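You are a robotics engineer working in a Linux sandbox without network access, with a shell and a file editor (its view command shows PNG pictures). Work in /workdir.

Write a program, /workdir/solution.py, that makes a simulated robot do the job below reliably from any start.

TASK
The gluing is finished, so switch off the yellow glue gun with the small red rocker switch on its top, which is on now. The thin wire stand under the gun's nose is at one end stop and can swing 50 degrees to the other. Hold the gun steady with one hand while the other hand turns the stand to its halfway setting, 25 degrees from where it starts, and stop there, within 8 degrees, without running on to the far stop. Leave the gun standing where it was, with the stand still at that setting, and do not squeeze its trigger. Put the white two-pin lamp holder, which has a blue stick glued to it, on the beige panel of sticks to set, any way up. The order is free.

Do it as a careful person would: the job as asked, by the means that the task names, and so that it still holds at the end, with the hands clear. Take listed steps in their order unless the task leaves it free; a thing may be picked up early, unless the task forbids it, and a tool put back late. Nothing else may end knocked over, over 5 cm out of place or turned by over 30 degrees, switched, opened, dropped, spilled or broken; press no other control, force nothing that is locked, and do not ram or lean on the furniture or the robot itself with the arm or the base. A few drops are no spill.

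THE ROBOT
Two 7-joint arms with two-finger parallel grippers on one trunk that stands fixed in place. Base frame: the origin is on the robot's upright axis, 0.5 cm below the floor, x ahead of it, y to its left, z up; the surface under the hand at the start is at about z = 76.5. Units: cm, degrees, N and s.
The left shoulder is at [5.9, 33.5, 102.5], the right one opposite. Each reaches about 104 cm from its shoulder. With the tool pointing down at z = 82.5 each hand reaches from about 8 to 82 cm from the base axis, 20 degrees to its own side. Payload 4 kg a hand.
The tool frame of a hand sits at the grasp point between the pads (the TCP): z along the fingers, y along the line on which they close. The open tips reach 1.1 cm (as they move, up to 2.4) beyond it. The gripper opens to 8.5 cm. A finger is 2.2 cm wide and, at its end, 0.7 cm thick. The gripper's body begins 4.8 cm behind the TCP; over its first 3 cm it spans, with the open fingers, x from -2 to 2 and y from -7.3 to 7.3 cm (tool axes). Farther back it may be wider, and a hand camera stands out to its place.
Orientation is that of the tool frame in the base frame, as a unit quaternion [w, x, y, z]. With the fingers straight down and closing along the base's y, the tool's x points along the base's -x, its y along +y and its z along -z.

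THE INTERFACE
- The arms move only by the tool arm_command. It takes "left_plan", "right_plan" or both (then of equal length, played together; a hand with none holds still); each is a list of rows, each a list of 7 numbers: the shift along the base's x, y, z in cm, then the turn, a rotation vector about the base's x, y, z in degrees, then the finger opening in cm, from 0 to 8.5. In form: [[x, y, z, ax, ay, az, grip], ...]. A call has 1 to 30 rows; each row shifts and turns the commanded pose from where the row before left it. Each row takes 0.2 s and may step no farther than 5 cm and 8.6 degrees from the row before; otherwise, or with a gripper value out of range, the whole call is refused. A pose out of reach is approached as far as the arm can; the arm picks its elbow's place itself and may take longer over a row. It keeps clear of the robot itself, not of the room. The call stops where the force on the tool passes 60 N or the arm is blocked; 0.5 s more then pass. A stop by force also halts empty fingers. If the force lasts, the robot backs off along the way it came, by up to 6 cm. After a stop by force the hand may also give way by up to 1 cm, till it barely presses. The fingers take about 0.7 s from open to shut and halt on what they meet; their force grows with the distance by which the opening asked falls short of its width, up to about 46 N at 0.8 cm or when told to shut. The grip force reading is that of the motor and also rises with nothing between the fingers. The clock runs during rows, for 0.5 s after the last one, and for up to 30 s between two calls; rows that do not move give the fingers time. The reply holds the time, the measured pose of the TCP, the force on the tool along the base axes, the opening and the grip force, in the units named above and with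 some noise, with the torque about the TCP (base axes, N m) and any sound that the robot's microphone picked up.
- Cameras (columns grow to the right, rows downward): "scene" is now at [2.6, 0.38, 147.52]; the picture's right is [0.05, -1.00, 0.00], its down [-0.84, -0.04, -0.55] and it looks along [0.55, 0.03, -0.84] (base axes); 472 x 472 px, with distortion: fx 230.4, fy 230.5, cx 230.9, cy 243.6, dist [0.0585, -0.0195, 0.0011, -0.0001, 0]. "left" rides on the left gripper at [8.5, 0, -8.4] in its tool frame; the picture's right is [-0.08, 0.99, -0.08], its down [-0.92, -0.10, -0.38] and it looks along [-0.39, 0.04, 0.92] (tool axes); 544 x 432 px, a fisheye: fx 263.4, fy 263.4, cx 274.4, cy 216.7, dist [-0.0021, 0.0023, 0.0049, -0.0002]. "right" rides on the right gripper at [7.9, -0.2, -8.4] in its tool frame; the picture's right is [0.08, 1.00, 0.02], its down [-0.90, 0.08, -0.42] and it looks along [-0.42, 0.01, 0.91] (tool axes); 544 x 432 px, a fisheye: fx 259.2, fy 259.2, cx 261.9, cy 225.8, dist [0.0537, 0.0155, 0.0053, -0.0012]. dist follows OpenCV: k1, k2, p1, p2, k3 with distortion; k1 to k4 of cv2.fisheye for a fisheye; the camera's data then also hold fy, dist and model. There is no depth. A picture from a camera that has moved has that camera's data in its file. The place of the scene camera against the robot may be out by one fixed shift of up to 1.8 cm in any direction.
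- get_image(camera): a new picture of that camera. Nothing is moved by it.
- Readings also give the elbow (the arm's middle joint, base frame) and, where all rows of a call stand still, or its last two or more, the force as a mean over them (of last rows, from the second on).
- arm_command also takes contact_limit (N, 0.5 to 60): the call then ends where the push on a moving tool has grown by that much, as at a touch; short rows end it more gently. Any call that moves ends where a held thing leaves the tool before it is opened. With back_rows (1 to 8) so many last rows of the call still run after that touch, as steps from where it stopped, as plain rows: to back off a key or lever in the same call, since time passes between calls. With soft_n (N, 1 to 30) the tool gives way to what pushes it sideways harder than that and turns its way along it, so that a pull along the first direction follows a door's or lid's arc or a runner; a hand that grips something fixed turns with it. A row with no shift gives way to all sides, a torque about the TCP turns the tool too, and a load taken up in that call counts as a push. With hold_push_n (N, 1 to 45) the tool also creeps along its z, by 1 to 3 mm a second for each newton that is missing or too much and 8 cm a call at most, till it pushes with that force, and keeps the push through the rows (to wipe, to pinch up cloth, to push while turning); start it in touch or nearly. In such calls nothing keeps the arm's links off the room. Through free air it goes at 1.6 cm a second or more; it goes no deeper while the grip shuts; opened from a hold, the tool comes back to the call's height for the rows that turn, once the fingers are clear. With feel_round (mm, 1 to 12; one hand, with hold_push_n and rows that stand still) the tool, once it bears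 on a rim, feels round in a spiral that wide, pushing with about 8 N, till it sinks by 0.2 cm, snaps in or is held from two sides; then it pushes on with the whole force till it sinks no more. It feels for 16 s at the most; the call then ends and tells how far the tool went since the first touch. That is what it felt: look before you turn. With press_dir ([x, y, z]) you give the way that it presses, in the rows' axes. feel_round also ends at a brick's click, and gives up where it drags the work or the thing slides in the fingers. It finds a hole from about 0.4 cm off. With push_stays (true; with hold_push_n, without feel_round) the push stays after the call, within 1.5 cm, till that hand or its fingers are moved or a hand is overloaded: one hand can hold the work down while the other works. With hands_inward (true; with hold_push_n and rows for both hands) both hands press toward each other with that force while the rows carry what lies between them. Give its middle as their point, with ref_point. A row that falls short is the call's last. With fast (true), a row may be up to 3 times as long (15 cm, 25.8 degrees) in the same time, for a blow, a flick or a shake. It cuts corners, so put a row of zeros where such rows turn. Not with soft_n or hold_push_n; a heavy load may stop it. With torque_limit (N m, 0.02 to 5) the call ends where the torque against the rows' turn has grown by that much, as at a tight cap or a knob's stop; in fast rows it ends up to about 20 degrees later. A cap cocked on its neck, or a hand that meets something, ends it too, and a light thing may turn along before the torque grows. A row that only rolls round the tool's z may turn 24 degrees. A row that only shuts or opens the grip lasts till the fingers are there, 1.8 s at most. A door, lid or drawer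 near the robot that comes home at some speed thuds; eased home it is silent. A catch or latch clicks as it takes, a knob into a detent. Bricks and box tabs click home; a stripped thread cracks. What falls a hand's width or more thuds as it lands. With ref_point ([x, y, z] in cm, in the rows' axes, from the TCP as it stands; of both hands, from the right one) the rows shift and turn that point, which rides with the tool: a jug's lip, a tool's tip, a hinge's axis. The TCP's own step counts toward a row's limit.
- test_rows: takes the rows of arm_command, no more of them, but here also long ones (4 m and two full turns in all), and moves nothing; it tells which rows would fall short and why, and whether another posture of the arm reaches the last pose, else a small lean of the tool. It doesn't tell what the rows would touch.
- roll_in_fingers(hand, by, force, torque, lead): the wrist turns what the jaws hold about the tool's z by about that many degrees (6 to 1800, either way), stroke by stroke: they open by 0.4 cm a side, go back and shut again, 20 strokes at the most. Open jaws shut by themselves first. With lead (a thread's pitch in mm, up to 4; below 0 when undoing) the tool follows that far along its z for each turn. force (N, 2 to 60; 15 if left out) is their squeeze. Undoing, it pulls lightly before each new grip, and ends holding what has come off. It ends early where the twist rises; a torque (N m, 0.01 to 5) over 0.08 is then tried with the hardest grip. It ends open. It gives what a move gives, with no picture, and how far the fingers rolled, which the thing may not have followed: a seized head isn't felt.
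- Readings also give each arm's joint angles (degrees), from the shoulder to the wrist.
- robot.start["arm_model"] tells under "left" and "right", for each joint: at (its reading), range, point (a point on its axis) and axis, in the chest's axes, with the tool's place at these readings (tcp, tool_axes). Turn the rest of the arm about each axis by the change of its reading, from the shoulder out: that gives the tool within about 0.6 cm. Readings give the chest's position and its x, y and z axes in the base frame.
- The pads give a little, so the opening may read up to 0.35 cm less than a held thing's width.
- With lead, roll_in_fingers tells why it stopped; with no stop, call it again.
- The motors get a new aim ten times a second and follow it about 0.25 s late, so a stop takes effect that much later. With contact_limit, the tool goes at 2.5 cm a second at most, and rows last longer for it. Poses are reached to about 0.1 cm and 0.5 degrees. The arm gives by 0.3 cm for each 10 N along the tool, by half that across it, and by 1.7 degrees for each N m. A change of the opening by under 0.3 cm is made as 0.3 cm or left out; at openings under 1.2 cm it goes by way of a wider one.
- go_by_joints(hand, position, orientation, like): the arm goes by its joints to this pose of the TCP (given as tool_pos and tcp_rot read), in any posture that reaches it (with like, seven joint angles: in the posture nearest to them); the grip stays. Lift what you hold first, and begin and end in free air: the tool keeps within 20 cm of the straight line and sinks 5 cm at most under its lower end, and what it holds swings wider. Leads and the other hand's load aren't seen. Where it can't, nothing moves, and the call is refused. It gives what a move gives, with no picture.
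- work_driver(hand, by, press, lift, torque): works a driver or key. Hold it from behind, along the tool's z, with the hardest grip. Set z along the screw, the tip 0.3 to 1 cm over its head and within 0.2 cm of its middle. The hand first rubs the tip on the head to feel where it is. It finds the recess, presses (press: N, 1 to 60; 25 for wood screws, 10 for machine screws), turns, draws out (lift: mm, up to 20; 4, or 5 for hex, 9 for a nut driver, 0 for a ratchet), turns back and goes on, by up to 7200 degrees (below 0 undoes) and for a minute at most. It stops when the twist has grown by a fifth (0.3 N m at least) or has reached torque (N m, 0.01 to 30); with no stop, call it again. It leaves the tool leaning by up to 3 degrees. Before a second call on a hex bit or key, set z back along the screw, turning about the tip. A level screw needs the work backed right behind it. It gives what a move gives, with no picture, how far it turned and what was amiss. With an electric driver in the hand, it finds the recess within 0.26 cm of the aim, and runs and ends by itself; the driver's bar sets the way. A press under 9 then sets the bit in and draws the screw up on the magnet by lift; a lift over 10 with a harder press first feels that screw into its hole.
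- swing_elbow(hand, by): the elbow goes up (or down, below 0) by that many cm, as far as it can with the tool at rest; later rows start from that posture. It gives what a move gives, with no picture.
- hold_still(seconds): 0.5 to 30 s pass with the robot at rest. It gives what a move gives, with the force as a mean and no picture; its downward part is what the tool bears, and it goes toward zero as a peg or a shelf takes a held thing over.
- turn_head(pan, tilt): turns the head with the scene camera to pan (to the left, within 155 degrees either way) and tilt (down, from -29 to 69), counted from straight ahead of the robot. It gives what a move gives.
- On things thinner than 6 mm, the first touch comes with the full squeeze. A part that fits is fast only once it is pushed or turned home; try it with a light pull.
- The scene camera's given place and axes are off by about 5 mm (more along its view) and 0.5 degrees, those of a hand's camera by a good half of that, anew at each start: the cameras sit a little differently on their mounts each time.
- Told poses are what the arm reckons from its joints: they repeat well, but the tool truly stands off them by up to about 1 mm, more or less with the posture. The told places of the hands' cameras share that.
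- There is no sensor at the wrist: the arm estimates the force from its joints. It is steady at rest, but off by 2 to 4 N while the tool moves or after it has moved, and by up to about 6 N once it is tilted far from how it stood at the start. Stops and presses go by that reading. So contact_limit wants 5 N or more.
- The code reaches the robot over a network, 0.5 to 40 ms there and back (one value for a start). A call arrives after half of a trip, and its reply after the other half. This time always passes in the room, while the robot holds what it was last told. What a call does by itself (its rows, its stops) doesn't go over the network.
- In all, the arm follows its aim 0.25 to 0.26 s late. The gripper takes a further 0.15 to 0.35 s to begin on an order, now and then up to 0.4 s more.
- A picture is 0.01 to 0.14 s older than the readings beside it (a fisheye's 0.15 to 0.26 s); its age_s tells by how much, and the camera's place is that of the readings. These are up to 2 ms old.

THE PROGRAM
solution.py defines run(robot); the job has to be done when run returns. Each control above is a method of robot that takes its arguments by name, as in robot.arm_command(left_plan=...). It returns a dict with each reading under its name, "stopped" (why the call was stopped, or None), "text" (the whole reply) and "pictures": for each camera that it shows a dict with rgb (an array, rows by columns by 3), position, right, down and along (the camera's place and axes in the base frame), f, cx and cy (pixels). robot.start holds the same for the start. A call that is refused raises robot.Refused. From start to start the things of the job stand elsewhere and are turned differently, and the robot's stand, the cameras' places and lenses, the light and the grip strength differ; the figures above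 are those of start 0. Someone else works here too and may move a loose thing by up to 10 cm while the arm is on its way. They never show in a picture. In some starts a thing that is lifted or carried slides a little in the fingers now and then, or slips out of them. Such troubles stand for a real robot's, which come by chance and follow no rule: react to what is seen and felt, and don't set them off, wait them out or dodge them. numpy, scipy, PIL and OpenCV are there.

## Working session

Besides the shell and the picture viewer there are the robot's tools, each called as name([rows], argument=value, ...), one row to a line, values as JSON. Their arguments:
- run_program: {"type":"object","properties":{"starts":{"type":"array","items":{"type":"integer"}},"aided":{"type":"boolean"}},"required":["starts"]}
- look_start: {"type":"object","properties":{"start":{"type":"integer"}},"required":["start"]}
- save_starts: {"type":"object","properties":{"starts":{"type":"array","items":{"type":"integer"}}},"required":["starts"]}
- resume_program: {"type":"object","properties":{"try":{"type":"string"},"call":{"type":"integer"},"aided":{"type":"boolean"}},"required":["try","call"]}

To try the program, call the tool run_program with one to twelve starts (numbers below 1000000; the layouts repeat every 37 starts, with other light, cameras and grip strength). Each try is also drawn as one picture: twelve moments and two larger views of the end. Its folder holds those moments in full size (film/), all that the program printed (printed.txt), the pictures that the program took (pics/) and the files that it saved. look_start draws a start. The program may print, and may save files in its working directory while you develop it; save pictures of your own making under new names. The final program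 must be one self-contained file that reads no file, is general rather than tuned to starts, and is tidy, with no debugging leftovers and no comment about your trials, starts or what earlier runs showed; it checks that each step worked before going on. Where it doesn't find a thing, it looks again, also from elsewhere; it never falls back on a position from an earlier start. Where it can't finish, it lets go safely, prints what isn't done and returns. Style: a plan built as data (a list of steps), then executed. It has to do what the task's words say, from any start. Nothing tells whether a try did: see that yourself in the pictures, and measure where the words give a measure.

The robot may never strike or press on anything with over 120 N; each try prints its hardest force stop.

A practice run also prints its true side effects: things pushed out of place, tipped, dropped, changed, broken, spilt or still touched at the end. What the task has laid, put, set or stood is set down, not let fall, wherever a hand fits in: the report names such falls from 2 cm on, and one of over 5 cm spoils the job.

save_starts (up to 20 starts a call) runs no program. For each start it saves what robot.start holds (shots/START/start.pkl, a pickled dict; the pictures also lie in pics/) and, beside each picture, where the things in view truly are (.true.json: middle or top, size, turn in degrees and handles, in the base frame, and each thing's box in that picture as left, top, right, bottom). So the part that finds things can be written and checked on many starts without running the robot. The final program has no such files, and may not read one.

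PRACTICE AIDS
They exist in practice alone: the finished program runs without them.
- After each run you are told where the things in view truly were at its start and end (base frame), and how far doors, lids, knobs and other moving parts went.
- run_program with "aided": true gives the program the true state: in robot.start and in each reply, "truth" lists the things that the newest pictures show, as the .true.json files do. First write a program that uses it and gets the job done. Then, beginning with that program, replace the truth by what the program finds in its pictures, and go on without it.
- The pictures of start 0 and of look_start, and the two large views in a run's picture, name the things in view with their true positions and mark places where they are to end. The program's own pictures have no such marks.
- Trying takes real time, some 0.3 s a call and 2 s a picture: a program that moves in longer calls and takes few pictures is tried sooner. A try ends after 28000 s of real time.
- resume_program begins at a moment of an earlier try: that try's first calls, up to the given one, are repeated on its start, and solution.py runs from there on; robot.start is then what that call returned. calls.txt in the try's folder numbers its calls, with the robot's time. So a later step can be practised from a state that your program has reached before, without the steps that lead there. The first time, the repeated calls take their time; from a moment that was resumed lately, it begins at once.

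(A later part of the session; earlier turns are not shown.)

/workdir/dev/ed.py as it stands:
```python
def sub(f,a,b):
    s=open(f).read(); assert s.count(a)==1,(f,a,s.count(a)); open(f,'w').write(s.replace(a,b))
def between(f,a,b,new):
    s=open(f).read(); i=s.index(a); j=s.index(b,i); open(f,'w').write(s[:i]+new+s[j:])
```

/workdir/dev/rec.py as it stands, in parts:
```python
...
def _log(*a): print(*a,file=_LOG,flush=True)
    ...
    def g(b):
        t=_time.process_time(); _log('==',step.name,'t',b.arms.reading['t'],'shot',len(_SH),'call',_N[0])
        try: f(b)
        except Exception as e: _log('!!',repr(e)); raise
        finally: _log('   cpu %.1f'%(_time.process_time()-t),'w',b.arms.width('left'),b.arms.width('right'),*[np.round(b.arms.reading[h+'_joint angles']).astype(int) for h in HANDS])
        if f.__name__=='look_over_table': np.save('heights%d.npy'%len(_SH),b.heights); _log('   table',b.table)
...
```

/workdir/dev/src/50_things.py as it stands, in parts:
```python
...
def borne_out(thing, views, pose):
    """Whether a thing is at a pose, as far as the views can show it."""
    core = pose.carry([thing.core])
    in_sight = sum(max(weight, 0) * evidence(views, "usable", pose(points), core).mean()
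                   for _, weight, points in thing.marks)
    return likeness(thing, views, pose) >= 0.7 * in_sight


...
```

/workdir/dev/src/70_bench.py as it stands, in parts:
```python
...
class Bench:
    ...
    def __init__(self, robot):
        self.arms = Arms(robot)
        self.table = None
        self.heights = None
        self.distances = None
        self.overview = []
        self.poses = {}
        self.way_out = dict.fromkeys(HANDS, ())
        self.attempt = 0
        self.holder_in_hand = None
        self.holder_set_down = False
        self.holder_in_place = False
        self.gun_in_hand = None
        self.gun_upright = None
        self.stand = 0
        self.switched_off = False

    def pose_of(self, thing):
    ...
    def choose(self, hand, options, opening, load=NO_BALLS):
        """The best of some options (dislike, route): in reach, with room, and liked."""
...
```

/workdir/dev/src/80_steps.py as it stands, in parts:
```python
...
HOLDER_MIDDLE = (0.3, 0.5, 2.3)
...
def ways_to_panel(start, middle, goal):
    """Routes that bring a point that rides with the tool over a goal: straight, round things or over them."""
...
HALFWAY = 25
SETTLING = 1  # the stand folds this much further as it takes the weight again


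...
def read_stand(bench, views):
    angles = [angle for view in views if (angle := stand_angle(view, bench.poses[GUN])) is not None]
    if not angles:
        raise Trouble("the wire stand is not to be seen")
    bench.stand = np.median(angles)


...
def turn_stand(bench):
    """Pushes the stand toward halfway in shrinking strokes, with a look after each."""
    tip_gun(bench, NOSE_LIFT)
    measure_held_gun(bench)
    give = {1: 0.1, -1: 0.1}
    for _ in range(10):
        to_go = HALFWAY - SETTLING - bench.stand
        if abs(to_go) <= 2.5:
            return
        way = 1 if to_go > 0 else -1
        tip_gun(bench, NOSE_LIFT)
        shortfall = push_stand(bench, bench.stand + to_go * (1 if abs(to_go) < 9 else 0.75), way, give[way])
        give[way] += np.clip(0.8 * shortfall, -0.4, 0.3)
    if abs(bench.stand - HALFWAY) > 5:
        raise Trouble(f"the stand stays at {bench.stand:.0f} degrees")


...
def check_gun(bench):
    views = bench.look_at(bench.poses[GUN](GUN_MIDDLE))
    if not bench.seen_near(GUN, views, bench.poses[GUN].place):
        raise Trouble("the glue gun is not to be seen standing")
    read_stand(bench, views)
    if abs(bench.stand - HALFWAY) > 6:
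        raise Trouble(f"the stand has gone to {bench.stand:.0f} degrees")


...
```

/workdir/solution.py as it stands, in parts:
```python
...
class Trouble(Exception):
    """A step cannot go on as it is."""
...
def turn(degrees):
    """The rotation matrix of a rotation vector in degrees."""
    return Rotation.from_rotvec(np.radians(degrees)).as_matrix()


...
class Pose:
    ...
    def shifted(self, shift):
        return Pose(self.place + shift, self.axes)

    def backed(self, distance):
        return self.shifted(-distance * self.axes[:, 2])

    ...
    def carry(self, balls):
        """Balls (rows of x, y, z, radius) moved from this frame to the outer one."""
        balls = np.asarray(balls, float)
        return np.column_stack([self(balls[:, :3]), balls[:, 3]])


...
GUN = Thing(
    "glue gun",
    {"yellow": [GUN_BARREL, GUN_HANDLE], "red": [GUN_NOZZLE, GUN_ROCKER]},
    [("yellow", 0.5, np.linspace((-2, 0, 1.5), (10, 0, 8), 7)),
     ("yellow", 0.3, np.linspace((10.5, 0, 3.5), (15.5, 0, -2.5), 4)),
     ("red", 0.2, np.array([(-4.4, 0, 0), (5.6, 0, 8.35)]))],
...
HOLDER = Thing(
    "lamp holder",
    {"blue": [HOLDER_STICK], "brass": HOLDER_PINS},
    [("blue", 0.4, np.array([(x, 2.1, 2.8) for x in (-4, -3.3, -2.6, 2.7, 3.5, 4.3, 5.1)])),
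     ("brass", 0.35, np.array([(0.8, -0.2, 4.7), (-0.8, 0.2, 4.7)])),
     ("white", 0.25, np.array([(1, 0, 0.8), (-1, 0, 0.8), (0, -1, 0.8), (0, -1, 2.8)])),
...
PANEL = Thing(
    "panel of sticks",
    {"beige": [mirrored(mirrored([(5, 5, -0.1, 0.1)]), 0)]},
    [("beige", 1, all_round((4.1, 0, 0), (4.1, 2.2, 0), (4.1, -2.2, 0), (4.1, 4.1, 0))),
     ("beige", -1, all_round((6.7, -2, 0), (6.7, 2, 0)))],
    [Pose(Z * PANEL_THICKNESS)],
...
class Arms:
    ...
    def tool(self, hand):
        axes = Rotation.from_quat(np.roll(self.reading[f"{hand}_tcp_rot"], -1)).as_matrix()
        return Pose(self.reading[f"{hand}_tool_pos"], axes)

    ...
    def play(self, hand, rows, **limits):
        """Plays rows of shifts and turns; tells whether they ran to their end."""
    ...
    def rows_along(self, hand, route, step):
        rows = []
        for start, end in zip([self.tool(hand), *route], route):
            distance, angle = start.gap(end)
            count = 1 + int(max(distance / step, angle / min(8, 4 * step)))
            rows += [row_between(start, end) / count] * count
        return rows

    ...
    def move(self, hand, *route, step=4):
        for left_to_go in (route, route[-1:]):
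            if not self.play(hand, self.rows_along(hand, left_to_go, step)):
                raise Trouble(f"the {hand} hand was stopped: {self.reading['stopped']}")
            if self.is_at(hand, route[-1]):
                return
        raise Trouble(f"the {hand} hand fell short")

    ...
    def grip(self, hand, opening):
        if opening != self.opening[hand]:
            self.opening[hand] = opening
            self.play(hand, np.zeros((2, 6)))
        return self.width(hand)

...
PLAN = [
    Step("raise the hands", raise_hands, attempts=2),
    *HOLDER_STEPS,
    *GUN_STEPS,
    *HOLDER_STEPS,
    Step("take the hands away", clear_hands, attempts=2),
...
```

```bash
cd /workdir/dev && python - <<'E'
from ed import sub
sub('src/80_steps.py','''SETTLING = 1  # the stand folds this much further as it takes the weight again
''','''SETTLING = (2, 5)  # the least and the most to allow for the stand's folding further as it takes the weight again
''')
sub('src/80_steps.py','''        to_go = HALFWAY - SETTLING - bench.stand
''','''        to_go = HALFWAY - np.clip(bench.settling, *SETTLING) - bench.stand
''')
sub('src/80_steps.py','''        raise Trouble("the glue gun is not to be seen standing")
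    read_stand(bench, views)
''','''        raise Trouble("the glue gun is not to be seen standing")
    as_set = bench.stand
    read_stand(bench, views)
    bench.settling = bench.stand - as_set
''')
sub('src/70_bench.py','''        self.stand = 0
''','''        self.stand = 0
        self.settling = 0
''')
E
cat > inj2.py <<'E'

# ---- DEV: wrong beliefs about holder and gun once each, one upright slip-out, one forced redo of the stand
_once=set()
def _first(k):
    new=k not in _once; _once.add(k); return new
def _before(word,f):
    s=next(s for s in PLAN if s.name.startswith(word)); g=s.action
    def h(b):
        f(b); g(b)
    s.action=h
def _R(b,k): return np.random.default_rng(int(abs(b.arms.robot.start['left_tool_pos'][0])*100)+k)
def _shift(thing):
    def f(b):
        if _first(thing.name):
            R=_R(b,len(thing.name)); d=turn(Z*R.uniform(0,360))@X*R.choice([1,1.5,2,3,5,8]); _log('!!Trouble("SHIFT',thing.name,d,'")')
            b.poses[thing]=b.poses[thing].shifted(d)
    return f
_before('pick up',_shift(HOLDER)); _before('hold the',_shift(GUN))
def _drop(b):
    if _first('drop'):
        R=_R(b,1); a=b.arms; t=a.tool('left')
        route=b.choose('left',ways_to_panel(t,(t@b.holder_in_hand)(HOLDER_MIDDLE),b.poses[PANEL].place),3.3,b.holder_in_hand.carry(HOLDER.bulk))
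        rows=a.rows_along('left',route[1:],2.5); a.play('left',rows[:int(len(rows)*R.uniform(.05,.75))+1])
        a.grip('left',4.2); a.grip('left',4.6); a.move('left',a.tool('left').backed(3)); a.grip('left',0)
_before('carry',_drop)
E
cat src/*.py rec.py inj2.py > ../solution.py
```

```text
(no output)
```

run_program(starts=[19,20,22,23,24,25], aided=true)

```text
start 19: the program ran to its end; ended at 625 s after 459 calls; force stops 0; side effects: none; picture: runs/029_start19/film.png
truly, at the start (base frame, cm): glue gun middle [79.5, -4.3, 79.8], turned 84.0 degrees; wire stand middle [80.2, 2.2, 77.3], turned to 0.0 degrees (shut 0.0, open 50.0); lamp holder middle [70.2, 18.3, 78.8], turned 168.0 degrees; stick panel middle [26.8, 10.8, 76.2], turned 178.0 degrees; stick lamp shade middle [36.0, 25.2, 80.4], turned -75.0 degrees; lid middle [58.1, 6.7, 97.0], turned -94.0 degrees; water bottle middle [58.1, 6.7, 86.7], turned -94.0 degrees; popsicle stick middle [55.1, -12.6, 76.1], turned -2.0 degrees; popsicle stick middle [58.5, -10.2, 76.1], turned -22.0 degrees; stick offcut middle [56.1, 46.7, 76.1], turned 89.0 degrees; hot glue stick middle [56.8, -23.6, 77.0], turned -88.0 degrees; hot glue stick middle [58.5, -23.7, 77.0], turned -86.0 degrees; popsicle stick middle [49.1, 4.6, 76.1], turned 175.0 degrees; square-ended popsicle stick middle [70.6, 19.9, 78.8], turned 2.0 degrees; hot glue stick middle [60.2, -23.8, 77.0], turned -88.0 degrees; refill tray middle [59.4, -23.6, 76.8], turned -87.0 degrees
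truly, at the end (base frame, cm): glue gun middle [79.5, -4.2, 79.7], turned 83.0 degrees; lamp holder middle [27.1, 10.6, 79.2], turned 173.0 degrees; stick panel middle [26.8, 10.8, 76.2], turned 178.0 degrees; lid middle [58.1, 6.7, 97.0], turned -94.0 degrees; wooden peg middle [59.0, -39.7, 76.6], turned -43.0 degrees; beige peg jaw middle [50.9, -39.1, 76.6], turned to -0.0 degrees (shut 0.0, open 19.0); wooden peg middle [50.3, -39.8, 76.6], turned -59.0 degrees; brown peg jaw middle [59.4, -38.8, 76.6], turned to -0.0 degrees (shut 0.0, open 19.0); stick lamp shade middle [36.0, 25.2, 80.4], turned -75.0 degrees; popsicle stick middle [45.5, 52.7, 76.1], turned -31.0 degrees; hot glue stick middle [56.8, -23.6, 77.0], turned -88.0 degrees; hot glue stick middle [58.5, -23.7, 77.0], turned -86.0 degrees; hot glue stick middle [60.2, -23.8, 77.0], turned -88.0 degrees; popsicle stick middle [54.1, 55.4, 76.1], turned -5.0 degrees; refill tray middle [59.4, -23.6, 76.8], turned -87.0 degrees; hot glue stick middle [61.9, -23.3, 77.0], turned -86.0 degrees
truly, parts that move: wire stand turns from 0 (shut) to 50 (open) degrees: 0 at the start, 0 to 22.5 on the way, 22.5 at the end; beige peg jaw turns from 0 (shut) to 19 (open) degrees: -0 at the start, -0 to -0 on the way, -0 at the end; brown peg jaw turns from 0 (shut) to 19 (open) degrees: -0 at the start, -0 to -0 on the way, -0 at the end; glue gun trigger turns from 0 (shut) to 20 (open) degrees: -0 at the start, -0 to -0 on the way, -0 at the end; first table socket switch turns from -10 (shut) to 10 (open) degrees: -10 at the start, -10 to -10 on the way, -10 at the end; second table socket switch turns from -10 (shut) to 10 (open) degrees: -10 at the start, -10 to -10 on the way, -10 at the end; glue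 gun switch turns from -10 (shut) to 10 (open) degrees: 10 at the start, -10 to 10 on the way, -10 at the end; third table socket switch turns from -10 (shut) to 10 (open) degrees: -10 at the start, -10 to -10 on the way, -10 at the end
Could not pick up the lamp holder: the lamp holder is no longer where it was.
Could not carry the lamp holder over the panel: the lamp holder has slipped out.
Could not hold the glue gun by its handle: the glue gun is no longer where it was.
All done.

start 20: the program ran to its end; ended at 646 s after 484 calls; force stops 0; side effects: none; picture: runs/029_start20/film.png
truly, at the start (base frame, cm): glue gun switch middle [78.6, -5.3, 88.2], turned to 10.0 degrees (shut -10.0, open 10.0); glue gun middle [78.3, -6.0, 79.8], turned 83.0 degrees; lamp holder middle [72.7, 17.2, 78.7], turned 159.0 degrees; stick panel middle [36.7, 3.3, 76.2], turned -4.0 degrees; bead jar lid middle [59.3, -11.9, 84.9], turned -65.0 degrees; bead jar middle [59.3, -11.9, 80.6], turned -65.0 degrees; hot glue stick middle [54.8, -24.3, 76.9], turned -90.0 degrees; popsicle stick middle [52.3, -15.6, 76.1], turned 40.0 degrees; hot glue stick middle [56.5, -24.5, 76.9], turned -88.0 degrees; hot glue stick middle [58.2, -24.6, 76.9], turned -90.0 degrees; refill tray middle [57.4, -24.4, 76.8], turned -89.0 degrees; hot glue stick middle [59.9, -24.2, 76.9], turned -88.0 degrees; popsicle stick middle [52.9, -8.2, 76.1], turned 57.0 degrees; stick lamp shade middle [42.5, 33.3, 80.4], turned -73.0 degrees; brown peg jaw middle [54.4, -37.3, 76.4], turned to -0.0 degrees (shut 0.0, open 19.0); hot glue stick middle [78.0, -9.6, 88.2], turned 83.0 degrees
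truly, at the end (base frame, cm): glue gun middle [78.5, -5.4, 79.7], turned 83.0 degrees; lamp holder middle [36.9, 3.9, 78.3], turned 171.0 degrees; stick panel middle [36.6, 3.3, 76.2], turned -4.0 degrees; stick lamp shade middle [42.5, 33.3, 80.4], turned -73.0 degrees; wooden peg middle [53.9, -38.0, 76.4], turned -53.0 degrees; brown peg jaw middle [54.4, -37.3, 76.4], turned to -0.0 degrees (shut 0.0, open 19.0); beige peg jaw middle [46.9, -40.4, 76.4], turned to -0.0 degrees (shut 0.0, open 19.0); wooden peg middle [46.1, -40.4, 76.4], turned -110.0 degrees; popsicle stick middle [47.7, 50.0, 76.1], turned -58.0 degrees; hot glue stick middle [56.5, -24.5, 76.9], turned -88.0 degrees; hot glue stick middle [58.2, -24.6, 76.9], turned -90.0 degrees; hot glue stick middle [54.8, -24.3, 76.9], turned -90.0 degrees; hot glue stick middle [59.9, -24.2, 76.9], turned -88.0 degrees; refill tray middle [57.4, -24.4, 76.8], turned -89.0 degrees; popsicle stick middle [55.1, 54.7, 76.1], turned -7.0 degrees; bead jar lid middle [59.3, -11.9, 84.9], turned -65.0 degrees
truly, parts that move: glue gun switch turns from -10 (shut) to 10 (open) degrees: 10 at the start, -10 to 10 on the way, -10 at the end; brown peg jaw turns from 0 (shut) to 19 (open) degrees: -0 at the start, -0 to -0 on the way, -0 at the end; beige peg jaw turns from 0 (shut) to 19 (open) degrees: -0 at the start, -0 to -0 on the way, -0 at the end; wire stand turns from 0 (shut) to 50 (open) degrees: 0 at the start, 0 to 19.7 on the way, 19.7 at the end; glue gun trigger turns from 0 (shut) to 20 (open) degrees: -0 at the start, -0 to -0 on the way, -0 at the end; first table socket switch turns from -10 (shut) to 10 (open) degrees: -10 at the start, -10 to -10 on the way, -10 at the end; second table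 socket switch turns from -10 (shut) to 10 (open) degrees: -10 at the start, -10 to -10 on the way, -10 at the end; third table socket switch turns from -10 (shut) to 10 (open) degrees: -10 at the start, -10 to -10 on the way, -10 at the end
Could not pick up the lamp holder: the lamp holder is no longer where it was.
Could not carry the lamp holder over the panel: the lamp holder has slipped out.
Could not hold the glue gun by its handle: the glue gun is no longer where it was.
All done.

start 22: the program ran to its end; ended at 607 s after 459 calls; force stops 0; side effects: none; picture: runs/029_start22/film.png
truly, at the start (base frame, cm): glue gun switch middle [81.0, -12.1, 88.8], turned to 10.0 degrees (shut -10.0, open 10.0); glue gun middle [80.8, -12.8, 80.3], turned 85.0 degrees; lamp holder middle [72.5, 11.1, 79.3], turned 169.0 degrees; stick panel middle [43.6, -7.6, 76.7], turned 73.0 degrees; lid middle [57.8, 24.5, 97.5], turned -36.0 degrees; hot glue stick middle [58.1, -32.2, 77.5], turned -87.0 degrees; stick lamp shade middle [43.8, 16.6, 80.9], turned -124.0 degrees; hot glue stick middle [59.8, -32.3, 77.5], turned -85.0 degrees; water bottle middle [57.8, 24.5, 87.2], turned -36.0 degrees; hot glue stick middle [61.6, -32.4, 77.5], turned -87.0 degrees; refill tray middle [60.7, -32.3, 77.3], turned -86.0 degrees; hot glue stick middle [63.2, -31.9, 77.5], turned -85.0 degrees; beige peg jaw middle [53.0, -45.3, 77.1], turned to -0.0 degrees (shut 0.0, open 19.0); wooden peg middle [52.7, -46.2, 77.1], turned -35.0 degrees; popsicle stick middle [58.4, -15.7, 76.6], turned 16.0 degrees; popsicle stick middle [61.9, -20.0, 76.6], turned 7.0 degrees
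truly, at the end (base frame, cm): glue gun middle [81.0, -13.0, 80.2], turned 82.0 degrees; lamp holder middle [43.7, -7.2, 79.7], turned -162.0 degrees; stick panel middle [43.6, -7.6, 76.7], turned 73.0 degrees; lid middle [57.8, 24.5, 97.5], turned -36.0 degrees; water bottle middle [57.8, 24.5, 87.2], turned -36.0 degrees; beige peg jaw middle [53.0, -45.3, 77.1], turned to -0.0 degrees (shut 0.0, open 19.0); wooden peg middle [52.7, -46.2, 77.1], turned -35.0 degrees; popsicle stick middle [52.6, 39.4, 76.6], turned 41.0 degrees; wooden peg middle [60.9, -47.9, 77.1], turned -51.0 degrees; brown peg jaw middle [61.5, -47.1, 77.1], turned to -0.0 degrees (shut 0.0, open 19.0); hot glue stick middle [58.1, -32.2, 77.5], turned -87.0 degrees; hot glue stick middle [59.8, -32.3, 77.5], turned -85.0 degrees; hot glue stick middle [61.6, -32.4, 77.5], turned -87.0 degrees; popsicle stick middle [54.8, 46.7, 76.6], turned -4.0 degrees; refill tray middle [60.7, -32.3, 77.3], turned -86.0 degrees; hot glue stick middle [63.2, -31.9, 77.5], turned -85.0 degrees
truly, parts that move: glue gun switch turns from -10 (shut) to 10 (open) degrees: 10 at the start, -10 to 10 on the way, -10 at the end; beige peg jaw turns from 0 (shut) to 19 (open) degrees: -0 at the start, -0 to -0 on the way, -0 at the end; brown peg jaw turns from 0 (shut) to 19 (open) degrees: -0 at the start, -0 to -0 on the way, -0 at the end; wire stand turns from 0 (shut) to 50 (open) degrees: 0 at the start, 0 to 25.3 on the way, 25.3 at the end; glue gun trigger turns from 0 (shut) to 20 (open) degrees: -0 at the start, -0 to -0 on the way, -0 at the end; first table socket switch turns from -10 (shut) to 10 (open) degrees: -10 at the start, -10 to -10 on the way, -10 at the end; second table socket switch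 turns from -10 (shut) to 10 (open) degrees: -10 at the start, -10 to -10 on the way, -10 at the end; third table socket switch turns from -10 (shut) to 10 (open) degrees: -10 at the start, -10 to -10 on the way, -10 at the end
Could not pick up the lamp holder: the lamp holder is no longer where it was.
Could not carry the lamp holder over the panel: the lamp holder has slipped out.
Could not hold the glue gun by its handle: the glue gun is no longer where it was.
All done.

start 23: the program ran to its end; ended at 614 s after 462 calls; force stops 0; side effects: none; picture: runs/029_start23/film.png
truly, at the start (base frame, cm): glue gun switch middle [82.3, -1.6, 88.0], turned to 10.0 degrees (shut -10.0, open 10.0); glue gun middle [82.0, -2.3, 79.5], turned 85.0 degrees; lamp holder middle [73.7, 21.3, 78.5], turned 149.0 degrees; stick panel middle [39.6, 11.1, 75.9], turned 172.0 degrees; bead jar lid middle [59.4, -2.1, 84.6], turned 124.0 degrees; stick lamp shade middle [41.3, 27.2, 80.1], turned -53.0 degrees; popsicle stick middle [52.2, -12.0, 75.8], turned 19.0 degrees; bead jar middle [59.4, -2.1, 80.4], turned 124.0 degrees; hot glue stick middle [59.2, -21.5, 76.6], turned -88.0 degrees; hot glue stick middle [60.9, -21.6, 76.6], turned -86.0 degrees; hot glue stick middle [62.6, -21.7, 76.6], turned -88.0 degrees; refill tray middle [61.8, -21.6, 76.5], turned -87.0 degrees; hot glue stick middle [64.3, -21.2, 76.6], turned -86.0 degrees; popsicle stick middle [64.5, -12.5, 75.8], turned -6.0 degrees; wooden peg middle [59.7, -34.2, 76.2], turned -90.0 degrees; brown peg jaw middle [60.5, -34.0, 76.2], turned to -0.0 degrees (shut 0.0, open 19.0)
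truly, at the end (base frame, cm): glue gun middle [82.5, -0.8, 79.4], turned 85.0 degrees; lamp holder middle [40.0, 10.8, 78.9], turned -158.0 degrees; stick panel middle [39.6, 11.1, 75.9], turned 172.0 degrees; stick lamp shade middle [41.3, 27.2, 80.1], turned -53.0 degrees; beige peg jaw middle [55.0, -43.0, 76.2], turned to -0.0 degrees (shut 0.0, open 19.0); wooden peg middle [54.7, -43.8, 76.2], turned -40.0 degrees; wooden peg middle [59.7, -34.2, 76.2], turned -90.0 degrees; brown peg jaw middle [60.5, -34.0, 76.2], turned to -0.0 degrees (shut 0.0, open 19.0); popsicle stick middle [51.1, 52.0, 75.8], turned -50.0 degrees; hot glue stick middle [59.2, -21.5, 76.6], turned -88.0 degrees; hot glue stick middle [60.9, -21.6, 76.6], turned -86.0 degrees; hot glue stick middle [62.6, -21.7, 76.6], turned -88.0 degrees; popsicle stick middle [56.5, 57.5, 75.8], turned -5.0 degrees; refill tray middle [61.8, -21.6, 76.5], turned -87.0 degrees; hot glue stick middle [64.3, -21.2, 76.6], turned -86.0 degrees; square-ended popsicle stick middle [39.5, 12.4, 78.9], turned 36.0 degrees
truly, parts that move: glue gun switch turns from -10 (shut) to 10 (open) degrees: 10 at the start, -10 to 10 on the way, -10 at the end; brown peg jaw turns from 0 (shut) to 19 (open) degrees: -0 at the start, -0 to -0 on the way, -0 at the end; beige peg jaw turns from 0 (shut) to 19 (open) degrees: -0 at the start, -0 to -0 on the way, -0 at the end; wire stand turns from 0 (shut) to 50 (open) degrees: 0 at the start, 0 to 22.4 on the way, 22.4 at the end; glue gun trigger turns from 0 (shut) to 20 (open) degrees: -0 at the start, -0 to -0 on the way, -0 at the end; first table socket switch turns from -10 (shut) to 10 (open) degrees: -10 at the start, -10 to -10 on the way, -10 at the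 end; second table socket switch turns from -10 (shut) to 10 (open) degrees: -10 at the start, -10 to -10 on the way, -10 at the end; third table socket switch turns from -10 (shut) to 10 (open) degrees: -10 at the start, -10 to -10 on the way, -10 at the end
Could not pick up the lamp holder: the lamp holder is no longer where it was.
Could not carry the lamp holder over the panel: the lamp holder has slipped out.
Could not hold the glue gun by its handle: the right hand met something on its way.
All done.

start 24: the program ran to its end; ended at 508 s after 385 calls; force stops 0; side effects: none; picture: runs/029_start24/film.png
truly, at the start (base frame, cm): glue gun switch middle [81.5, -8.1, 87.6], turned to 10.0 degrees (shut -10.0, open 10.0); glue gun middle [81.1, -8.8, 79.1], turned 81.0 degrees; lamp holder middle [76.7, 13.5, 78.1], turned 169.0 degrees; stick panel middle [29.3, 7.3, 75.5], turned -89.0 degrees; lid middle [56.7, 12.5, 96.3], turned 122.0 degrees; hot glue stick middle [57.1, -26.5, 76.2], turned -91.0 degrees; hot glue stick middle [58.8, -26.7, 76.2], turned -89.0 degrees; hot glue stick middle [60.5, -26.9, 76.2], turned -91.0 degrees; refill tray middle [59.7, -26.7, 76.1], turned -90.0 degrees; hot glue stick middle [62.2, -26.5, 76.2], turned -89.0 degrees; popsicle stick middle [59.4, -16.3, 75.4], turned -8.0 degrees; popsicle stick middle [51.7, -9.4, 75.4], turned -26.0 degrees; water bottle middle [56.7, 12.5, 86.0], turned 122.0 degrees; stick lamp shade middle [43.0, 30.9, 79.7], turned -96.0 degrees; brown peg jaw middle [58.9, -41.6, 75.8], turned to -0.0 degrees (shut 0.0, open 19.0); wooden peg middle [58.4, -42.3, 75.8], turned -47.0 degrees
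truly, at the end (base frame, cm): glue gun middle [80.9, -8.5, 79.0], turned 79.0 degrees; lamp holder middle [28.7, 6.9, 78.5], turned 172.0 degrees; stick panel middle [29.3, 7.3, 75.5], turned -89.0 degrees; lid middle [56.7, 12.5, 96.3], turned 122.0 degrees; stick lamp shade middle [43.0, 30.9, 79.7], turned -96.0 degrees; wooden peg middle [58.4, -42.3, 75.8], turned -47.0 degrees; brown peg jaw middle [58.9, -41.6, 75.8], turned to -0.0 degrees (shut 0.0, open 19.0); popsicle stick middle [50.4, 44.5, 75.4], turned -32.0 degrees; beige peg jaw middle [48.2, -47.6, 75.8], turned to -0.0 degrees (shut 0.0, open 19.0); wooden peg middle [47.4, -47.2, 75.8], turned -131.0 degrees; water bottle middle [56.7, 12.5, 86.0], turned 122.0 degrees; hot glue stick middle [57.1, -26.5, 76.2], turned -91.0 degrees; hot glue stick middle [58.8, -26.7, 76.2], turned -89.0 degrees; hot glue stick middle [60.5, -26.9, 76.2], turned -91.0 degrees; hot glue stick middle [62.2, -26.5, 76.2], turned -89.0 degrees; refill tray middle [59.7, -26.7, 76.1], turned -90.0 degrees
truly, parts that move: glue gun switch turns from -10 (shut) to 10 (open) degrees: 10 at the start, -10 to 10 on the way, -10 at the end; brown peg jaw turns from 0 (shut) to 19 (open) degrees: -0 at the start, -0 to -0 on the way, -0 at the end; beige peg jaw turns from 0 (shut) to 19 (open) degrees: -0 at the start, -0 to -0 on the way, -0 at the end; wire stand turns from 0 (shut) to 50 (open) degrees: 0 at the start, 0 to 22.7 on the way, 22.7 at the end; glue gun trigger turns from 0 (shut) to 20 (open) degrees: -0 at the start, -0 to -0 on the way, -0 at the end; first table socket switch turns from -10 (shut) to 10 (open) degrees: -10 at the start, -10 to -10 on the way, -10 at the end; second table socket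 switch turns from -10 (shut) to 10 (open) degrees: -10 at the start, -10 to -10 on the way, -10 at the end; third table socket switch turns from -10 (shut) to 10 (open) degrees: -10 at the start, -10 to -10 on the way, -10 at the end
Could not pick up the lamp holder: the lamp holder is no longer where it was.
Could not carry the lamp holder over the panel: the lamp holder has slipped out.
All done.

start 25: the program ran to its end; ended at 600 s after 437 calls; force stops 0; side effects: none; picture: runs/029_start25/film.png
truly, at the start (base frame, cm): glue gun switch middle [86.3, -6.7, 88.9], turned to 10.0 degrees (shut -10.0, open 10.0); glue gun middle [86.1, -7.4, 80.4], turned 87.0 degrees; wire stand middle [86.4, -0.8, 77.8], turned to 0.0 degrees (shut 0.0, open 50.0); lamp holder middle [78.1, 14.8, 79.3], turned 174.0 degrees; stick panel middle [50.1, -15.2, 76.8], turned 81.0 degrees; lid middle [61.3, 13.0, 97.6], turned -82.0 degrees; stick lamp shade middle [42.6, 21.9, 81.0], turned -113.0 degrees; water bottle middle [61.3, 13.0, 87.2], turned -82.0 degrees; popsicle stick middle [60.8, 5.4, 76.7], turned -156.0 degrees; popsicle stick middle [65.3, 0.2, 76.7], turned -155.0 degrees; popsicle stick middle [62.7, -11.1, 76.7], turned 1.0 degrees; hot glue stick middle [64.3, -27.7, 77.5], turned -85.0 degrees; square-ended popsicle stick middle [78.4, 16.4, 79.4], turned 8.0 degrees; popsicle stick middle [77.3, 11.7, 76.7], turned -179.0 degrees; hot glue stick middle [66.0, -27.8, 77.5], turned -83.0 degrees; stick offcut middle [59.7, 42.2, 76.7], turned -100.0 degrees
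truly, at the end (base frame, cm): glue gun middle [86.8, -7.3, 80.3], turned 82.0 degrees; wire stand middle [87.5, -2.0, 77.7], turned to 23.1 degrees (shut 0.0, open 50.0); lamp holder middle [50.1, -14.9, 79.7], turned 174.0 degrees; stick panel middle [50.1, -15.2, 76.8], turned 81.0 degrees; lid middle [61.3, 13.0, 97.6], turned -82.0 degrees; wooden peg middle [61.6, -41.6, 77.1], turned -98.0 degrees; beige peg jaw middle [62.5, -41.4, 77.1], turned to -0.0 degrees (shut 0.0, open 19.0); stick lamp shade middle [42.6, 21.9, 81.0], turned -113.0 degrees; popsicle stick middle [50.0, 46.3, 76.7], turned -7.0 degrees; wooden peg middle [67.2, -40.4, 77.1], turned -106.0 degrees; brown peg jaw middle [68.1, -40.4, 77.1], turned to -0.0 degrees (shut 0.0, open 19.0); water bottle middle [61.3, 13.0, 87.2], turned -82.0 degrees; hot glue stick middle [64.3, -27.7, 77.5], turned -85.0 degrees; popsicle stick middle [57.6, 51.0, 76.7], turned -2.0 degrees; hot glue stick middle [66.0, -27.8, 77.5], turned -83.0 degrees; hot glue stick middle [67.7, -27.8, 77.5], turned -85.0 degrees
truly, parts that move: glue gun switch turns from -10 (shut) to 10 (open) degrees: 10 at the start, -10 to 10 on the way, -10 at the end; wire stand turns from 0 (shut) to 50 (open) degrees: 0 at the start, 0 to 23.1 on the way, 23.1 at the end; beige peg jaw turns from 0 (shut) to 19 (open) degrees: -0 at the start, -0 to -0 on the way, -0 at the end; brown peg jaw turns from 0 (shut) to 19 (open) degrees: -0 at the start, -0 to -0 on the way, -0 at the end; glue gun trigger turns from 0 (shut) to 20 (open) degrees: -0 at the start, -0 to -0 on the way, -0 at the end; first table socket switch turns from -10 (shut) to 10 (open) degrees: -10 at the start, -10 to -10 on the way, -10 at the end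; second table socket switch turns from -10 (shut) to 10 (open) degrees: -10 at the start, -10 to -10 on the way, -10 at the end; third table socket switch turns from -10 (shut) to 10 (open) degrees: -10 at the start, -10 to -10 on the way, -10 at the end
Could not pick up the lamp holder: the lamp holder is no longer where it was.
Could not carry the lamp holder over the panel: the lamp holder has slipped out.
Could not hold the glue gun by its handle: the glue gun is no longer where it was.
All done.
```

```bash
cd /workdir/dev; python brief.py 029
```

```text
029_start19 L.85/.61 L.98/.75 !!SHIFT lamp holder [2.5 7.6 0. ] @shot 8 call 28 conf0.24/0.95 !!'the lamp holder is no longer where it was@shot 11 call 43 L.82/.62 L.97/.82 carry_(d0.00 c0.00 top9.7) !!'the lamp holder has slipped out@shot 24 call 109 L.89/.63 L.98/.72 pick_u(d3.40 c0.21 top11.0) carry_(d0.32 c0.97 top6.6) P.67 stop P.94 L.94/.55 !!SHIFT glue gun [5.47 5.84 0.  ] @shot 49 call 222 hold_g(d10.00 c0.46 top10.8) conf0.07/0.95 !!'the glue gun is no longer where it was@shot 52 call 237 s1.25,1,1.75=0.1 g0.95 click g0.73 s2,1.5,1.5=0.0 s12.25,12.25,12.75=11.6 s16.25,15.75,16.25=15.0 s24,23.25,24.5=21.6 s21.5,22.25,23=22.5 P.93 L.93/.53
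029_start20 L.75/.6 L.98/.71 !!SHIFT lamp holder [ 7.99 -0.47  0.  ] @shot 8 call 28 conf0.35/0.95 !!'the lamp holder is no longer where it was@shot 11 call 43 L.75/.59 L.98/.75 carry_(d0.00 c0.00 top9.6) !!'the lamp holder has slipped out@shot 24 call 109 L.73/.6 L.93/.72 carry_(d0.00 c0.00 top6.4) P.59 stop P.98 L.91/.6 !!SHIFT glue gun [7.   3.87 0.  ] @shot 49 call 222 hold_g(d6.50 c0.57 top12.6) conf0.00/0.95 !!'the glue gun is no longer where it was@shot 52 call 237 s1,0.75,2=0.0 g0.94 stop g0.97 s1.25,0.75,2=-0.0 g0.94 click g0.73 s3,1.5,3=0.1 s10.75,12.25,11.75=10.9 s17,16.5,17.75=16.3 s20.5,21.25,22=19.6 s20.5,19.5,20=19.7 P.98 L.87/.6
029_start22 L.82/.68 L.98/.81 !!SHIFT lamp holder [-2.08 -2.16  0.  ] @shot 8 call 28 conf0.24/0.95 !!'the lamp holder is no longer where it was@shot 11 call 43 L.81/.67 L.98/.75 carry_(d0.00 c0.00 top9.7) !!'the lamp holder has slipped out@shot 24 call 109 L.82/.66 L.97/.7 carry_(d0.00 c0.00 top6.8) P.71 stop P.91 L.95/.52 !!SHIFT glue gun [-1.14  0.97  0.  ] @shot 49 call 222 conf0.56/0.95 !!'the glue gun is no longer where it was@shot 52 call 237 s0.5,None,1.5=0.1 g0.98 click g0.82 s1.75,0.5,2=0.0 s10.75,12.5,13=10.8 s16.25,16.25,17.25=15.1 s24.25,23.75,23.75=21.7 s25.25,25,26.25=25.3 P.88 L.94/.54
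029_start23 L.86/.6 L.98/.71 !!SHIFT lamp holder [ 2.38 -7.64  0.  ] @shot 8 call 28 conf0.36/0.95 !!'the lamp holder is no longer where it was@shot 11 call 43 L.83/.7 L.98/.72 carry_(d0.00 c0.00 top9.6) !!'the lamp holder has slipped out@shot 24 call 109 L.85/.6 L.98/.79 carry_(d0.00 c0.00 top6.6) P.61 stop P.94 L.95/.54 !!SHIFT glue gun [1.02 2.82 0.  ] @shot 49 call 222 conf0.67/0.95 stop stop !!'the right hand met something on its way@shot 52 call 237 s8,7.25,7.75=6.9 g0.90 click g0.74 s6.75,6.75,6.5=5.7 s12.75,13.25,14=12.4 s17.75,17.5,18=16.5 s23.5,23,23.75=21.6 s22.5,23.25,23.75=22.4 P.95 L.93/.57
029_start24 L.73/.62 L.98/.68 !!SHIFT lamp holder [1.22 0.87 0.  ] @shot 8 call 28 conf0.39/0.95 !!'the lamp holder is no longer where it was@shot 11 call 43 L.72/.61 L.98/.67 carry_(d0.00 c0.00 top9.7) !!'the lamp holder has slipped out@shot 24 call 109 L.73/.61 L.98/.63 carry_(d0.00 c0.00 top6.8) P.67 stop P.92 L.94/.57 !!SHIFT glue gun [-0.53 -0.85  0.  ] @shot 49 call 222 conf0.76/0.95 conf0.75/0.95 s1.25,-3.75,1.5=0.2 g0.96 click g0.70 s2.75,-0.75,1.75=0.0 s15,12.75,14.75=13.0 s23,19.25,22.25=21.1 s22,19.5,None=22.7 P.88 L.94/.6
029_start25 L.86/.63 L.98/.73 !!SHIFT lamp holder [-3.04  3.97  0.  ] @shot 8 call 28 conf0.21/0.95 !!'the lamp holder is no longer where it was@shot 11 call 43 L.84/.63 L.98/.75 carry_(d0.00 c0.00 top9.6) !!'the lamp holder has slipped out@shot 24 call 109 L.8/.65 L.84/.56 carry_(d0.00 c0.00 top6.5) P.7 P.96 L.94/.54 !!SHIFT glue gun [-6.88  4.08  0.  ] @shot 49 call 222 conf0.00/0.60 !!'the glue gun is no longer where it was@shot 52 call 237 s3,0,1=0.0 g0.91 click g0.73 s2.5,0,-0.25=0.0 s20.5,19,20.25=20.1 s23.25,21.75,22.25=22.3 s22.5,22.25,23.75=23.1 P.94 L.94/.51
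```

```bash
cd /workdir/dev && python - <<'E'
from ed import sub
sub('src/80_steps.py','SETTLING = (2, 5)','SETTLING = (1, 5)')
sub('src/50_things.py','>= 0.7 * in_sight','>= (thing.sure - 0.05) * in_sight')
E
cat src/*.py > ../solution.py; python lint.py; md5sum ../solution.py; grep -n "#" ../solution.py | grep -v -- "------"
```

```text
unused top ['run']
triple blank [] '" if undone else "All done.")\n'
b01cfcf69df51eee9a226167377b3300  ../solution.py
116:# A ball is (x, y, z, radius). A part is the convex hull of some balls.
152:# The gripper, in the tool's frame. The pads' outline: start, end, outward direction, number of points.
475:    outlines: dict  # colour layer -> the parts that show in it
476:    marks: list  # (colour layer, weight, points); a weight below zero marks where the colour is not
477:    rests: list  # its poses on a table at height zero, but for the heading
478:    bulk: np.ndarray  # balls that fill it, for keeping clear
479:    sure: float  # the likeness from which it counts as found
480:    slack: tuple = (1, 1, 0.15, 2, 2, 10)  # how far it may be off a pose at rest, in place and turn
481:    core: tuple = (0, 0, 0, 0)  # a ball that hides the marks behind it
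493:# The gun's frame: the origin is the stand's pivot, x runs toward the handle and z is up.
516:# The holder's frame: the origin is the middle of its base, x runs along the stick and z along the pins.
540:# The panel's frame: the origin is the middle of its top.
762:OVER_EVERYTHING = 31  # a height of the TCP that clears all that stands on the table
916:# Where each hand looks over the table from. It waits at the last of these.
965:# The lamp holder
969:PANEL_UNDER_HAND = 0.22  # the likeness that is left to the panel while the hand hides much of it
1088:# The glue gun
1095:PRESS_DIRECTION = np.array([0, -0.24, -1])  # slanted against the way in which the arm gives
1096:NOSE_LIFT = 0.6  # the stand's foot sticks to the table while it bears the nose
1098:SETTLING = (1, 5)  # the least and the most to allow for the stand's folding further as it takes the weight again
1301:    attempts: int = 0           # above zero: after trouble the work starts over from here, that often in all
1302:    unless: Callable = None     # tells when the step has nothing left to do
1324:# The second time, the holder is only checked, unless someone has moved it meanwhile.
```

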